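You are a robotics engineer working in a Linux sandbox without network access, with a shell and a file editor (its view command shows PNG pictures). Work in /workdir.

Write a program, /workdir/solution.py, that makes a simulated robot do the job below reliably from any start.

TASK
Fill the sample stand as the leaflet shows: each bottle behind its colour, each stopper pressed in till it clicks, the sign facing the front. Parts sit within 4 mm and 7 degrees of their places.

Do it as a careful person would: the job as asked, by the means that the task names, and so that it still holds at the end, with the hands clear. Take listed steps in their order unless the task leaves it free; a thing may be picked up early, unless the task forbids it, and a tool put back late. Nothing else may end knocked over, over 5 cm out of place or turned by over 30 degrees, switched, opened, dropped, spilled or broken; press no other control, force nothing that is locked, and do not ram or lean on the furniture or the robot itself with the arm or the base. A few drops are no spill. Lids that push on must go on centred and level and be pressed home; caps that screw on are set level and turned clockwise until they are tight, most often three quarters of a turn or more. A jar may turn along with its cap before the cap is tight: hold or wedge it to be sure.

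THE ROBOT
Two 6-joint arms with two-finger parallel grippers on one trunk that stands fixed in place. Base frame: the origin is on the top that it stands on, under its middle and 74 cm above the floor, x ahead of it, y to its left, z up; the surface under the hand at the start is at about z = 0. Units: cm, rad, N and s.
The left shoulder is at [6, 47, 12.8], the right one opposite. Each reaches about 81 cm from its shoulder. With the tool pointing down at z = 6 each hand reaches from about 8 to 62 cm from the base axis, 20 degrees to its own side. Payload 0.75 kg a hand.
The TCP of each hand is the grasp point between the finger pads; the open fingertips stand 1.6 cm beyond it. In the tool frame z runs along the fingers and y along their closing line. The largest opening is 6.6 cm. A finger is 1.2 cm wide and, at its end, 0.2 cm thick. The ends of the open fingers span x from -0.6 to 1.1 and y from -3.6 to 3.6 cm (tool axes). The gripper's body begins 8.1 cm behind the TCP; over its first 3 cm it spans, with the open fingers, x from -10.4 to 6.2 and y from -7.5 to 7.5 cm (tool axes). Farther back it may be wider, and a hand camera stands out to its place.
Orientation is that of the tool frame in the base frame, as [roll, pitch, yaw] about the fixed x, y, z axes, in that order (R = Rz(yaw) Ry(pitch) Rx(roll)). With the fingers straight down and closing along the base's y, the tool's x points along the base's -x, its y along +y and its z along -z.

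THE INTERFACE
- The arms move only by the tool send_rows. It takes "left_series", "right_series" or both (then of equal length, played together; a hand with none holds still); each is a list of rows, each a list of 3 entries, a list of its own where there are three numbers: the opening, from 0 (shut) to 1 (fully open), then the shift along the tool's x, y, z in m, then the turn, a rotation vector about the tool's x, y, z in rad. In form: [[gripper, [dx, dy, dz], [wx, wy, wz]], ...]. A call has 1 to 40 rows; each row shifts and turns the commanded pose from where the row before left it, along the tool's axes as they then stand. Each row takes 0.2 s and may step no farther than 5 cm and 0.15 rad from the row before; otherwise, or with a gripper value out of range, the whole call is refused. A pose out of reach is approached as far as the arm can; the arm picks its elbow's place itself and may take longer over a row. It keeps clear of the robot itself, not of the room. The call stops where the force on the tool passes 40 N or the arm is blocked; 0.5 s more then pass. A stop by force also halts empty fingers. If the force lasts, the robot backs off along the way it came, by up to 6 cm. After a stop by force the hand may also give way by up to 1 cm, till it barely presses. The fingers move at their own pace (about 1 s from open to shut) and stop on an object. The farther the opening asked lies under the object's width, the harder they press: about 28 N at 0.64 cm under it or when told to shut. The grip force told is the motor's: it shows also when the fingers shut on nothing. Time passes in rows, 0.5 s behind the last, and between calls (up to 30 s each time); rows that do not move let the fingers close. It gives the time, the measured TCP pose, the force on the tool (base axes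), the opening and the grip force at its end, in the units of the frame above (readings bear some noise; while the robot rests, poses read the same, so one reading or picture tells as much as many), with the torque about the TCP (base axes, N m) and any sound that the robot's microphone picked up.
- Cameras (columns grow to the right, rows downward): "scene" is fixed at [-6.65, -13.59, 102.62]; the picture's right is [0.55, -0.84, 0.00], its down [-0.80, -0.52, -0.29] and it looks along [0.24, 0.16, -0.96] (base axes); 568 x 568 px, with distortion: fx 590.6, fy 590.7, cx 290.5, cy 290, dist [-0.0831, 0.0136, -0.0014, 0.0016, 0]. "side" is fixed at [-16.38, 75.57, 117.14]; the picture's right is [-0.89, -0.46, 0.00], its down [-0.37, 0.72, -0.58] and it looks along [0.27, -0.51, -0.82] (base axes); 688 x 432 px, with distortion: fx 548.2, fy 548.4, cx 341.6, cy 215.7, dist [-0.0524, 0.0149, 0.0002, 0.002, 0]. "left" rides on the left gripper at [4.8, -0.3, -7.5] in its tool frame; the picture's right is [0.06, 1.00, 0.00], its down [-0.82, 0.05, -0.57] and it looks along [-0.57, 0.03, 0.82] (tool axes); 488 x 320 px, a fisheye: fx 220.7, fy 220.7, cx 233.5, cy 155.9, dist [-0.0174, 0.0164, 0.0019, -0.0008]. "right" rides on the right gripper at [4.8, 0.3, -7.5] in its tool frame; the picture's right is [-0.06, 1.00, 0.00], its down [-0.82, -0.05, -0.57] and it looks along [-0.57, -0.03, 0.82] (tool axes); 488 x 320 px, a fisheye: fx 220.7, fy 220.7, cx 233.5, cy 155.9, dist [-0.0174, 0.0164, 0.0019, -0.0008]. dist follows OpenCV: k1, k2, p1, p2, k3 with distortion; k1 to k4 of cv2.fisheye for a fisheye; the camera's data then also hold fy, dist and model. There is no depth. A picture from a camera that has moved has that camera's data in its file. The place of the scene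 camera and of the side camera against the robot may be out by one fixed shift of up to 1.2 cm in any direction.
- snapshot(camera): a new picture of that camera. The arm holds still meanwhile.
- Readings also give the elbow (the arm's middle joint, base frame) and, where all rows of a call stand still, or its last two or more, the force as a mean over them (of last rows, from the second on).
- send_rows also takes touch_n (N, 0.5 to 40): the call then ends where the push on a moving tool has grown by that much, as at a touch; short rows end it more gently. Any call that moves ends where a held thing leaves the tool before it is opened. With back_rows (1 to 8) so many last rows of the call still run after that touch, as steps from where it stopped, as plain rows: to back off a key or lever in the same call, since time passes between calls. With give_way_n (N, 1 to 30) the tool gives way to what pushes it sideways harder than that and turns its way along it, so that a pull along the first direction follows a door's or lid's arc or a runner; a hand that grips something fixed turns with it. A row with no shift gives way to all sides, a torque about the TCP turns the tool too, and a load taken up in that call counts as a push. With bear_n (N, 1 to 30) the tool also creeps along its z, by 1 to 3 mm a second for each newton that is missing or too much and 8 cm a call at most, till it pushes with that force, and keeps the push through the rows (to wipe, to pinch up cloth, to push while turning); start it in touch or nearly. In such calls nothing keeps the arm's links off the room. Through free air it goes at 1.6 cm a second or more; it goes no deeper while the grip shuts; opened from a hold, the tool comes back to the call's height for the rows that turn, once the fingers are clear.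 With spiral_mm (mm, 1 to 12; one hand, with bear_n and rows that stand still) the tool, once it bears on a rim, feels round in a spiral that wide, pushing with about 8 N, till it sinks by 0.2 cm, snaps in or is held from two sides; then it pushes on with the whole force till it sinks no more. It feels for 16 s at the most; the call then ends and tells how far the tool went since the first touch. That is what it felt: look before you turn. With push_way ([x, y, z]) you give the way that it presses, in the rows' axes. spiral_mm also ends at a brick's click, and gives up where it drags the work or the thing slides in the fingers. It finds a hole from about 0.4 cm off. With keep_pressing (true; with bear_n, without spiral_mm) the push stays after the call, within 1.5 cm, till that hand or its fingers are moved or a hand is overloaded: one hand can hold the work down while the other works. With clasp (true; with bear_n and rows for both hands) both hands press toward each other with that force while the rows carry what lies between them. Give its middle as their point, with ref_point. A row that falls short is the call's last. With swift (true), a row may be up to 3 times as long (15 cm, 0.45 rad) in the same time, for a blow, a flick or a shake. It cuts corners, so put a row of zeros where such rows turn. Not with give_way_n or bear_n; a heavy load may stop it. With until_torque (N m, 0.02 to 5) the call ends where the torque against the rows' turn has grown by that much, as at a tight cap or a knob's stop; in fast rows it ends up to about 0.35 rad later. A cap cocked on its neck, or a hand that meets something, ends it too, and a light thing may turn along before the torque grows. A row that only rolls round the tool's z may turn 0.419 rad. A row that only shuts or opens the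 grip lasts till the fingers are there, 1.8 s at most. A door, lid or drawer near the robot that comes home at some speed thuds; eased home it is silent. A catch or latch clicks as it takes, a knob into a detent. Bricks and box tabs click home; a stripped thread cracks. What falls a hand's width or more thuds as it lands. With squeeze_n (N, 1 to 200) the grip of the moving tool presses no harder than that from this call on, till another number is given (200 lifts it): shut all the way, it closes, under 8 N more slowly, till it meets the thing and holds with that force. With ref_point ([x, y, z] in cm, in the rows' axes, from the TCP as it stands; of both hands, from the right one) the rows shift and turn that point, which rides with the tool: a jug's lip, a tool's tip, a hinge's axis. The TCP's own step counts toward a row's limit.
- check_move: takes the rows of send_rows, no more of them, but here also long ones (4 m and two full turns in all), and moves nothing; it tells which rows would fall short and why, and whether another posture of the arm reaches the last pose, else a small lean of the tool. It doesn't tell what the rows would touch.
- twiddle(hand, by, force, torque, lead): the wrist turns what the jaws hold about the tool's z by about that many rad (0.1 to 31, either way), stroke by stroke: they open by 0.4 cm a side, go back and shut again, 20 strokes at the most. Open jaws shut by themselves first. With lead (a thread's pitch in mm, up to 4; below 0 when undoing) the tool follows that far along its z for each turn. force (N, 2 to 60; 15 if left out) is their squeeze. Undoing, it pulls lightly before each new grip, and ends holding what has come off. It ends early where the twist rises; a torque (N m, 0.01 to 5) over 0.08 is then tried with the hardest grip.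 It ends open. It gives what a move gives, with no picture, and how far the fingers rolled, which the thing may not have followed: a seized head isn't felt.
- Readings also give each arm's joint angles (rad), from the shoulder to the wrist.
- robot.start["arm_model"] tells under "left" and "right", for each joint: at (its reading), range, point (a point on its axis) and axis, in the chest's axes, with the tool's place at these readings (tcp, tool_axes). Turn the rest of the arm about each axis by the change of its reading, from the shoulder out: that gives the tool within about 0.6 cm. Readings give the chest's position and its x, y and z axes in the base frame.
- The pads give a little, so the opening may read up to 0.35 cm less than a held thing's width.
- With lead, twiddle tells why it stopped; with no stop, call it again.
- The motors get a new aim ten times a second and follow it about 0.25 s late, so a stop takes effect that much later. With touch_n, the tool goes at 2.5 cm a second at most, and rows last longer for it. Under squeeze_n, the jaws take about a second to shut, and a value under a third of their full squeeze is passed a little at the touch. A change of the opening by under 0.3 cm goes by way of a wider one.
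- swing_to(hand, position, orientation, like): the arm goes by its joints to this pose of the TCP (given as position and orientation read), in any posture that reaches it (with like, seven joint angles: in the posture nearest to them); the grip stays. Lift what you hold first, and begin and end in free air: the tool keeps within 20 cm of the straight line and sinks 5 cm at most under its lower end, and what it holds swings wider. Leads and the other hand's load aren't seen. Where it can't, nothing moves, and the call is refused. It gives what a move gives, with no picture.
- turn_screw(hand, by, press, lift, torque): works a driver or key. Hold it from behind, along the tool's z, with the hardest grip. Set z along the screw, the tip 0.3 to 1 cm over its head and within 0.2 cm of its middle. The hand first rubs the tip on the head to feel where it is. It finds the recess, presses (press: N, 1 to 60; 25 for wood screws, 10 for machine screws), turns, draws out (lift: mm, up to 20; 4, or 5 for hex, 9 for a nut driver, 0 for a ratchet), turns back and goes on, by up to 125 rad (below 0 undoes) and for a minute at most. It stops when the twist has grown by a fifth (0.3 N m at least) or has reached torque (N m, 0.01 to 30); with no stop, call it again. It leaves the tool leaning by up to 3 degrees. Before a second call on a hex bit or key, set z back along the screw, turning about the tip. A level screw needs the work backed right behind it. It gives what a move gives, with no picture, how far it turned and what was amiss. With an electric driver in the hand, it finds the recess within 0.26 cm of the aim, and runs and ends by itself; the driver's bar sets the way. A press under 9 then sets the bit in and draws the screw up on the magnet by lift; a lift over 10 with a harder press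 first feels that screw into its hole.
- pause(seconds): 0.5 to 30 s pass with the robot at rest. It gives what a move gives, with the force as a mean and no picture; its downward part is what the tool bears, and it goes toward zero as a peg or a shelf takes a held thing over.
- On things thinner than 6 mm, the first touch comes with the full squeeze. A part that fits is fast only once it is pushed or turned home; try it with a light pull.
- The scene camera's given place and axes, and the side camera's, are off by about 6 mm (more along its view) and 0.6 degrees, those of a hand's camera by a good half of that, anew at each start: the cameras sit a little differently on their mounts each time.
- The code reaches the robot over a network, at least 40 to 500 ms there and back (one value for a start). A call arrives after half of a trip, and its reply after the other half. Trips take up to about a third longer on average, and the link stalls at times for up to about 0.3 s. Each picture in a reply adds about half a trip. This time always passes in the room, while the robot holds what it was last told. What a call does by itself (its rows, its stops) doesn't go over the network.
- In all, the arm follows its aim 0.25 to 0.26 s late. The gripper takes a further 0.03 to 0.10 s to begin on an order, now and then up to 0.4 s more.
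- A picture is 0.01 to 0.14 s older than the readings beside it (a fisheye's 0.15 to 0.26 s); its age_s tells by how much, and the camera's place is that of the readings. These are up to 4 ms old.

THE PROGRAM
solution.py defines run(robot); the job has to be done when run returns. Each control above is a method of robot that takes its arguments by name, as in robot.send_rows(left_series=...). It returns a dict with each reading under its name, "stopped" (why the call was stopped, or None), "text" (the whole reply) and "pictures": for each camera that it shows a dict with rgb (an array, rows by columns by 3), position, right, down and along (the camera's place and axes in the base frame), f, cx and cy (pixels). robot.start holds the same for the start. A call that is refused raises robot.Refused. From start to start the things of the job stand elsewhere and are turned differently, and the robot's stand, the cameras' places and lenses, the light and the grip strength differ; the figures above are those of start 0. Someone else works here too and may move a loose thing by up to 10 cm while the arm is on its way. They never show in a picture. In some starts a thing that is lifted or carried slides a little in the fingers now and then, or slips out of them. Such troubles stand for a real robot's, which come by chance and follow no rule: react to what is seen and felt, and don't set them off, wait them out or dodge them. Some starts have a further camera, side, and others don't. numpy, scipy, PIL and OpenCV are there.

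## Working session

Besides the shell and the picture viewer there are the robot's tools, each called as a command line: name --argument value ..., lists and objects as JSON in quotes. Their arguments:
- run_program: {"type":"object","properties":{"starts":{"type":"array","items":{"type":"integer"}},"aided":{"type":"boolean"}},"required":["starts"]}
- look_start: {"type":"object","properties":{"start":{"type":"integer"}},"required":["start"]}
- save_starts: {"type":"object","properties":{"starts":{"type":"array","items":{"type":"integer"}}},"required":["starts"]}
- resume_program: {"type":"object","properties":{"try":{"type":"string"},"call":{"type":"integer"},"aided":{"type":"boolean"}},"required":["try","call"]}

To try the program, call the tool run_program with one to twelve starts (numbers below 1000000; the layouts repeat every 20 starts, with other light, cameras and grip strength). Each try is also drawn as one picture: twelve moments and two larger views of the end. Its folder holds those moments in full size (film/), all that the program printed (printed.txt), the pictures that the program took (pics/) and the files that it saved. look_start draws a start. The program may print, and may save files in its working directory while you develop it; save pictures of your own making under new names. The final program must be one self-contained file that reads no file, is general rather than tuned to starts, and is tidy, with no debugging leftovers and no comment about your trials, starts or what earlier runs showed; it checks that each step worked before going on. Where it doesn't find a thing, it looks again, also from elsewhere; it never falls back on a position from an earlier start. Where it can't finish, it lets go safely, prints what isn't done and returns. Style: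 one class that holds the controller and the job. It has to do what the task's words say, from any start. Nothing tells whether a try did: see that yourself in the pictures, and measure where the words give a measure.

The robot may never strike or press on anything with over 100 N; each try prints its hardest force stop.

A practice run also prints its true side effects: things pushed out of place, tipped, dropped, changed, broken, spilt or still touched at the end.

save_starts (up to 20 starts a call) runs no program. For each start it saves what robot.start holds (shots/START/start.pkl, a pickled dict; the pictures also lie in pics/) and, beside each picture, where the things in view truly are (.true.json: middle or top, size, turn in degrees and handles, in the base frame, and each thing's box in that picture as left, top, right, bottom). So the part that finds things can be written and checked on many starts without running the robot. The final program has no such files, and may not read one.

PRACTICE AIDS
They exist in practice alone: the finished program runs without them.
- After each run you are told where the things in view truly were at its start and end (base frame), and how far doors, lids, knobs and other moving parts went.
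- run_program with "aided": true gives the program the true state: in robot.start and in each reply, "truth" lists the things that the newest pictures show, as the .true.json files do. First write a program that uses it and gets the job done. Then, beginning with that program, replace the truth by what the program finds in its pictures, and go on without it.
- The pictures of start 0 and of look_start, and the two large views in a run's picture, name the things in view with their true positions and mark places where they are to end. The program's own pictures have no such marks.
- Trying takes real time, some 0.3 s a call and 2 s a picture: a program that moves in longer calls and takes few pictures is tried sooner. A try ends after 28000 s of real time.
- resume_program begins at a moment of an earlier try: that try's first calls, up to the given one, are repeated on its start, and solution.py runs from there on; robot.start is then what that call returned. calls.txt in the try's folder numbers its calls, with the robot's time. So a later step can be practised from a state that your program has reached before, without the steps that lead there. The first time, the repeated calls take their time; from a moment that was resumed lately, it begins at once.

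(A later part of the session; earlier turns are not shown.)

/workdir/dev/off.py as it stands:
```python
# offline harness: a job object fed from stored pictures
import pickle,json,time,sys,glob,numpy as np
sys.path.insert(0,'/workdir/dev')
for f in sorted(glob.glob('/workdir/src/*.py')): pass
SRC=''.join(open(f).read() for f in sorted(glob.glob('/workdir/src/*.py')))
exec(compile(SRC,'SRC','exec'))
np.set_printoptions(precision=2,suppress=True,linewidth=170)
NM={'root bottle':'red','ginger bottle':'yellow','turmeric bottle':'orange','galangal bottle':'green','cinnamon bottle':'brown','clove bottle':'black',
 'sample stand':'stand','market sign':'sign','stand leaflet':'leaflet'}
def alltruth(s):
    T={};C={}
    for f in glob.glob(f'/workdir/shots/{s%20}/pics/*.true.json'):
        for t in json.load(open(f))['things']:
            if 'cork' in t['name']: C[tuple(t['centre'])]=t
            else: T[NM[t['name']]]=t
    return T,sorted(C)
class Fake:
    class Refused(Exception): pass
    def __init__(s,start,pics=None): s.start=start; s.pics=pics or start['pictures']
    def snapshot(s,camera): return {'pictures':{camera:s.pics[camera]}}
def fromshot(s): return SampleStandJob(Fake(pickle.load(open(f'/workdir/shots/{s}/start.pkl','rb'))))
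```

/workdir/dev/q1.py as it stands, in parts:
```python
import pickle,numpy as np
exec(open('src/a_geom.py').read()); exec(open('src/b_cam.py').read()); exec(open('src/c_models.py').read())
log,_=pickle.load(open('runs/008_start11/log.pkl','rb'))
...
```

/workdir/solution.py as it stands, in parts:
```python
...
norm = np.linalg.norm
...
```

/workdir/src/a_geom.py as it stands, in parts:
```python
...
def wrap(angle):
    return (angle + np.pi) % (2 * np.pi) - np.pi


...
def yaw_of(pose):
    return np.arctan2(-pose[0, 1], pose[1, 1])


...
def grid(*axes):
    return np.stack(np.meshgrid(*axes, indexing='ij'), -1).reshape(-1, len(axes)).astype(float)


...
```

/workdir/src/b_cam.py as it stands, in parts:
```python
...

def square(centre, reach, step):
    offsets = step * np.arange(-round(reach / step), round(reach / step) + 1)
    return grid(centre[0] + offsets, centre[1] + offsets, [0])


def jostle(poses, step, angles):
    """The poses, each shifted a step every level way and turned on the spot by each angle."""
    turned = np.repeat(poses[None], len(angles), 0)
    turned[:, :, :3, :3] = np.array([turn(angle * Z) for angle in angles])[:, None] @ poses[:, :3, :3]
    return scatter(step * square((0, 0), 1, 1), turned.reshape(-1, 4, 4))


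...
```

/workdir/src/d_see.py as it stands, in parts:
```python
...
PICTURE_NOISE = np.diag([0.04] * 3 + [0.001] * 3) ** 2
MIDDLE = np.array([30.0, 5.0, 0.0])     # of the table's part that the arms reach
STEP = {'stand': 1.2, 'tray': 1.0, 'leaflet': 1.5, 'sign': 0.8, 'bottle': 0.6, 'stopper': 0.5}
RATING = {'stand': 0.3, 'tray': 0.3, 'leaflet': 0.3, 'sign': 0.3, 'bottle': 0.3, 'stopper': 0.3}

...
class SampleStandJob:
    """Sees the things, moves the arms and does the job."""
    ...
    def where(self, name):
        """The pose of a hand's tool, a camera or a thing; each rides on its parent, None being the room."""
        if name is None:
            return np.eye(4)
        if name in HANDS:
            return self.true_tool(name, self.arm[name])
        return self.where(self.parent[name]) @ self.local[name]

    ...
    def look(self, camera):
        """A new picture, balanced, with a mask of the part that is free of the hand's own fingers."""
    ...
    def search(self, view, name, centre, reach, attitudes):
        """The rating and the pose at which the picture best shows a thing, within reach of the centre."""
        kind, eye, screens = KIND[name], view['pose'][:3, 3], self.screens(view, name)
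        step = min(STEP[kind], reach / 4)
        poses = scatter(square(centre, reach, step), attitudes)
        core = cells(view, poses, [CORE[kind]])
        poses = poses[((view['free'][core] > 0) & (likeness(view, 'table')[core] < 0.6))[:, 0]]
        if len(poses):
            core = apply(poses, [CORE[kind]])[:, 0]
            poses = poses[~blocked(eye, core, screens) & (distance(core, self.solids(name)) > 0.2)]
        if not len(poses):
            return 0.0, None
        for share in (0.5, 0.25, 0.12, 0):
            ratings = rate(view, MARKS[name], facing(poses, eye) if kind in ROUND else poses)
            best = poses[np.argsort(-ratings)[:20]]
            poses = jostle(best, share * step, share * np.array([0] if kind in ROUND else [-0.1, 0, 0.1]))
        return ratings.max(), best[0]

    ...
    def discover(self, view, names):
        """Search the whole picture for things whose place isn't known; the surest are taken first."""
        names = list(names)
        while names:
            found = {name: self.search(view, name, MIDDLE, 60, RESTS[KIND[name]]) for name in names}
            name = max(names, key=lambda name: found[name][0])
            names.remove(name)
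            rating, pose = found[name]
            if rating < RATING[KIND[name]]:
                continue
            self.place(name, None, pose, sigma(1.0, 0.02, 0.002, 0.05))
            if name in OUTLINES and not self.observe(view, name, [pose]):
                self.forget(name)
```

View /workdir/v/a.png

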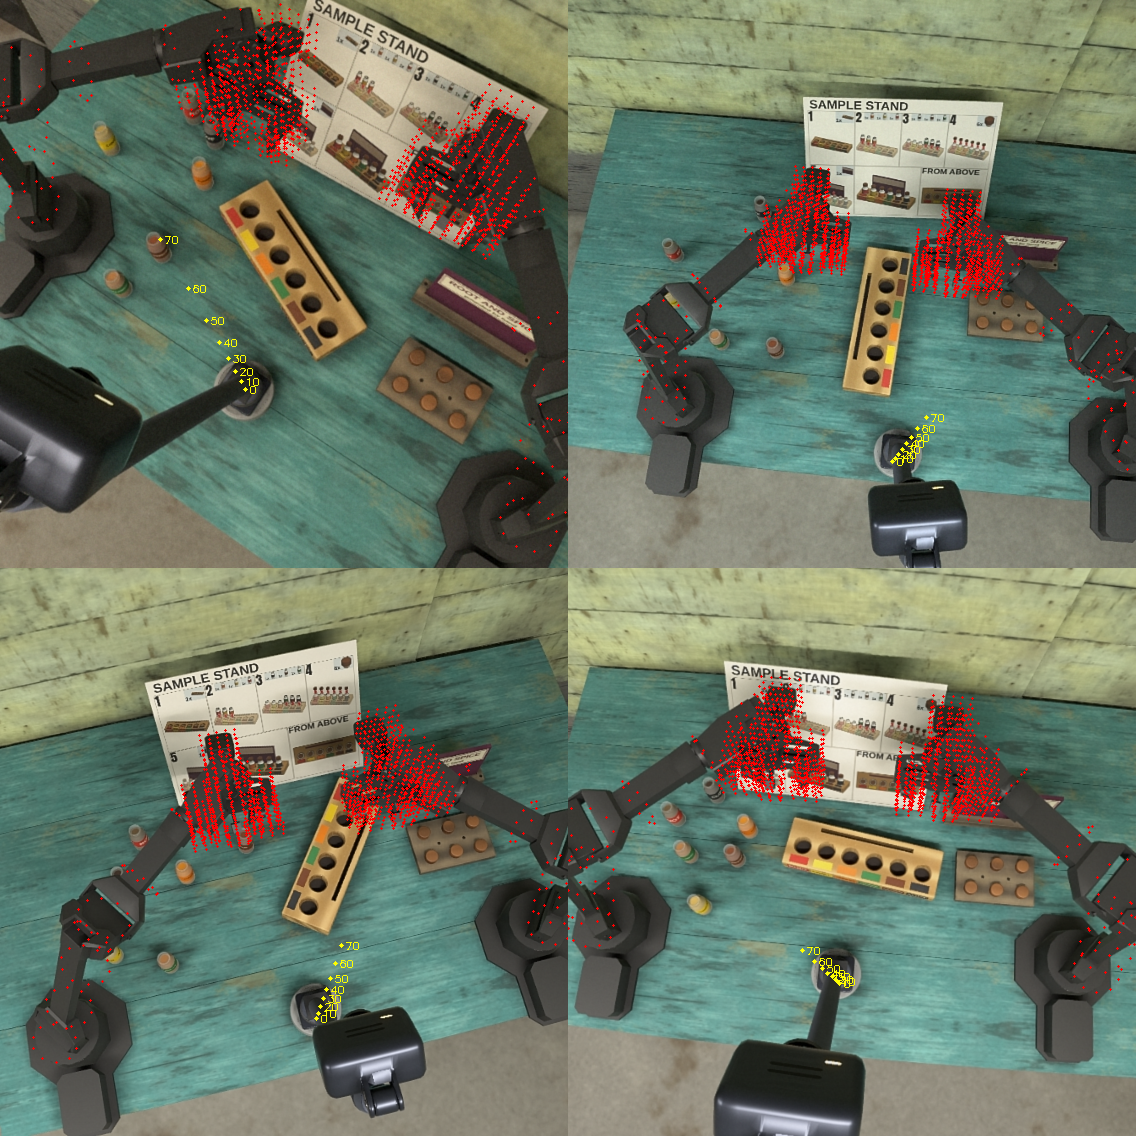

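```bash
cd /workdir && python - <<'E'
p='src/b_cam.py'; s=open(p).read()
old=s[s.index('def square'):s.index('def jostle')]
new='''def square(centre, reach, step):
    """Places on the table round a centre; the reach may differ along x and y."""
    counts = np.round(np.broadcast_to(reach, 2) / step)
    return grid(*[middle + step * np.arange(-count, count + 1) for middle, count in zip(centre, counts)], [0])


'''
s=s.replace(old,new); open(p,'w').write(s)
p='src/d_see.py'; s=open(p).read()
s=s.replace("MIDDLE = np.array([30.0, 5.0, 0.0])     # of the table's part that the arms reach","TABLE = (34, 0), (40, 70)       # middle and half size of the part that is searched")
s=s.replace("self.search(view, name, MIDDLE, 60, RESTS[KIND[name]])","self.search(view, name, *TABLE, RESTS[KIND[name]])")
s=s.replace("step = min(STEP[kind], reach / 4)","step = min(STEP[kind], np.min(reach) / 4)")
s=s.replace("RATING = {'stand': 0.3, 'tray': 0.3, 'leaflet': 0.3, 'sign': 0.3, 'bottle': 0.3, 'stopper': 0.3}","RATING = {'stand': 0.3, 'tray': 0.45, 'leaflet': 0.4, 'sign': 0.15, 'bottle': 0.25, 'stopper': 0.3}")
open(p,'w').write(s)
E
cat > dev/q2.py <<'E'
exec(open('/workdir/dev/off.py').read())
import builtins
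cam=sys.argv[1]
F=fit_edges; last={}
def fit_edges(*a):
    r=F(*a)
    if len(a[4])>2: last['f']=r
    return r
S=SampleStandJob.search
def search(self,view,name,*a):
    r=S(self,view,name,*a); last[name]=r; return r
SampleStandJob.search=search
O=SampleStandJob.observe
def observe(self,view,name,g):
    r=O(self,view,name,g); last[name+'e']=last['f'][:2]; return r
SampleStandJob.observe=observe
for s in map(int,sys.argv[2].split(',')) if len(sys.argv)>2 else range(20):
    j=fromshot(s); T,C=alltruth(s); last.clear()
    if cam not in j.reply['pictures']: continue
    v=j.look(cam); o=f'{s:2d}'; t0=time.time()
    for g in (['stand'],['leaflet'],['tray'],['sign'],BOTTLES): j.discover(v,g)
    for n in ('stand','leaflet','tray','sign')+BOTTLES:
        r,p=last[n]; p=j.where(n) if n in j.local else p
        if n=='tray':
            if len(C)==6: c=np.mean(C,0); y=-90
            else: o+=f' tray? {r:.2f}'; continue
        elif n not in T: o+=f' {n}? {r:.2f}'; continue
        else: c=T[n]['centre']; y=T[n]['yaw']
        e=norm(p[:2,3]-c[:2]) if p is not None else 99
        dy=np.degrees(wrap(2*(yaw_of(p)-np.radians(y)))/2 if n in('tray','sign') else wrap(yaw_of(p)-np.radians(y))) if p is not None and n not in BOTTLES else 0
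        bad=e>3.5 or abs(dy)>5; got=n in j.local
        E=last.get(n+'e'); 
        o+=f' {n[:2]}{r*100:.0f}'+(f'/{E[0]},{E[1]*100:.0f}' if E else '')+({(0,1):'',(1,1):f'[WRONG {e:.0f},{dy:.0f}]',(0,0):'[miss]',(1,0):'-'}[int(bad),int(got)])
    print(o,f'{time.time()-t0:.0f}s',flush=True)
E
(timeout 570 python dev/q2.py scene > /tmp/a.txt &  timeout 570 python dev/q2.py side > /tmp/b.txt; wait); cat /tmp/a.txt /tmp/b.txt
```

```text
 0 st90/353,90 le59 tr93 si65/71,69 re17[miss] ye80/99,73 or75/93,69 gr61/103,78 br57/106,80 bl53/44,64 18s
 1 st73/376,96 le58 tr90 si70/41,44[miss] re74/74,61 ye79/77,62 or72/87,70 gr42/66,56[miss] br59/69,63 bl68/77,62 14s
 2 st78/306,92 le65 tr64 si28/49,98 re54/92,73 ye13- or51/105,83 gr24[miss] br20- bl75/96,72 12s
 3 st50/236,93 le75 tr78 si34/100,63 re7- ye40/93,72 or34/100,91 gr22[miss] br34/104,83[WRONG 18,0] bl59/22,27- 13s
 4 st76/286,94 le60 tr63 si24/55,98 re60/95,71 ye26/40,39- or29/30,29- gr32/81,64 br61/101,78 bl70/60,66 9s
 5 st89/397,92 le54 tr74 si32/68,85 re58/95,70 ye12- or60/64,83 gr46/95,73 br50/100,77 bl70/67,68 10s
 6 st63/319,96 le77 tr82 si18/114,72 re11- ye65/71,53[miss] or49/99,74 gr11- br38/109,80[WRONG 22,0] bl41/32,33- 13s
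 7 st56/178,83 le67 tr66 si52/127,80 re1- ye10- or21- gr41/100,77 br52/108,81 bl56/22,46- 14s
 8 st89/359,92 le75 tr91 si72/94,59[miss] re63/65,76 ye69/84,62 or68/97,72 gr57/98,73 br68/113,84 bl60/94,70 17s
 9 st75/304,91 le56[WRONG 1,12] tr80 si21/25,45[miss] re60/81,74 ye13- or61/48,98 gr32/84,67 br24- bl51/22,28[miss] 11s
10 st80/380,97 le75 tr91 si75/96,61 re64/62,70 ye78/81,58[miss] or76/83,61 gr77/99,72 br64/103,76 bl57/29,36- 15s
11 st28- le63 tr87 si67/124,78 re7- ye71/83,61 or70/54,74 gr15- br24- bl59/31,30- 15s
12 st88/315,96 le69 tr75 si31/115,73 re44/80,59[miss] ye51/85,65 or53/66,77 gr14- br43/93,69[WRONG 35,0] bl54/7,10- 9s
13 st24- le51[WRONG 15,-80] tr89 si1- re54/95,73 ye12- or13- gr9- br35/76,95 bl57/73,81 11s
14 st52/371,95 le70 tr80 si12- re50/44,66 ye10- or78/47,90 gr10- br15- bl41/46,69 14s
15 st64/248,91 le77 tr87 si37/120,76 re56/91,67 ye64/75,55[miss] or64/91,67 gr59/90,67 br54/104,77 bl57/24,30- 11s
16 st76/257,83 le50[WRONG 6,8] tr68 si16/47,78 re18- ye40/89,76 or19- gr14- br38/96,77[WRONG 42,0] bl60/83,72 15s
17 st50/370,94 le65 tr79 si18/108,68 re54/44,69 ye11- or68/54,72 gr61/89,71 br19- bl35/15,12- 15s
18 st68/310,88 le66 tr73 si56/126,80 re6- ye71/78,57[miss] or60/58,88 gr63/97,70 br60/60,86 bl60/20,22- 13s
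19 st80/349,86 le64 tr91 si2- re7- ye58/75,57[miss] or62/99,74 gr58/88,67 br50/100,76 bl56/18,20- 18s
 0 st44/296,96 le46[WRONG 17,48] tr86 si65/128,81 re71/88,64 ye73/87,66 or27/40,39- gr68/103,78 br76/109,81 bl69/96,71 22s
 1 st63/377,96 le42[WRONG 13,-43] tr72 si26/47,47- re54/74,61 ye39/44,38[miss] or49/31,49[miss] gr70/73,62 br22- bl65/78,62 21s
 2 st44/175,92 le51 tr89 si75/95,60 re54/71,59[miss] ye72/87,71 or71/93,67 gr77/88,63 br28/56,46- bl49/24,28- 15s
 3 st4- le68 tr67 si18/0,0- re56/87,67 ye53/95,74 or72/99,75 gr45/101,78 br61/103,77 bl72/94,71 10s
 4 st74/352,96 le70 tr84 si32/109,69 re27/82,60 ye11- or64/83,60[miss] gr63/50,56[miss] br46/76,67 bl46/37,38- 13s
 5 st45/217,93 le62 tr78 si64/121,77 re5- ye66/89,64 or71/91,67 gr69/97,73 br57/115,85 bl52/27,38- 11s
 6 st66/412,95 le41[WRONG 4,149] tr63 si66/107,68 re10- ye65/63,52[miss] or58/77,62 gr71/78,62 br57/87,70 bl64/71,57[miss] 19s
 7 st50/158,81 le59 tr54 si2- re65/87,64 ye44/95,75 or54/95,70 gr61/96,71 br58/105,80 bl68/95,72 18s
 8 st10- le54[WRONG 12,-95] tr71 si68/90,57[miss] re81/91,67 ye81/88,65 or13[miss] gr22- br25- bl80/96,76 20s
 9 st5- le43[WRONG 94,95] tr89 si76/87,55[miss] re7- ye72/90,72 or72/89,64 gr71/97,70 br23- bl56/31,26- 19s
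10 st57/206,97 le50[WRONG 16,55] tr90 si60/123,78 re58/83,61 ye61/83,63 or33/39,38- gr59/40,69 br67/101,75 bl71/93,69 20s
11 st23[miss] le50[WRONG 6,2] tr83 si50/29,63 re76/86,63 ye80/78,59[miss] or80/94,68 gr78/95,70 br81/110,81 bl73/94,69 16s
12 st39/226,90 le46[WRONG 13,42] tr84 si11- re67/82,61 ye20- or78/84,62 gr64/92,68 br32/48,39- bl78/88,65 15s
13 st68/364,93 le53 tr70 si78/100,63 re53/38,86 ye48/32,84 or75/44,85 gr8- br17- bl49/29,53- 22s
14 st90/380,94 le75 tr85 si11- re4- ye71/89,67 or73/106,80 gr69/110,81 br55/117,90 bl56/30,24- 12s
15 st56/326,83 le51 tr40[miss] si44/71,78 re14- ye56/88,67 or45/63,75 gr41/85,63 br52/105,80 bl68/99,73 19s
16 st66/364,93 le57 tr75 si69/84,53[miss] re42/45,74 ye50/29,62 or70/52,78 gr8- br20- bl48/48,75 15s
17 st64/371,95[WRONG 4,0] le67[WRONG 4,0] tr57 si43/93,59- re74/89,71[WRONG 4,0] ye81/48,74[WRONG 4,0] or52/25,64[WRONG 4,0] gr74/46,72[WRONG 4,0] br66/50,86[WRONG 4,0] bl69/47,70[WRONG 4,0] 20s
18 st71/383,98 le55[WRONG 12,49] tr67 si62/95,63 re6- ye70/46,48[miss] or14- gr6- br31/46,40- bl73/48,47[miss] 15s
19 st75/375,96 le69 tr77 si47/25,29- re75/43,64 ye13- or75/86,69 gr76/87,70 br70/68,67 bl61/69,68 14s
```

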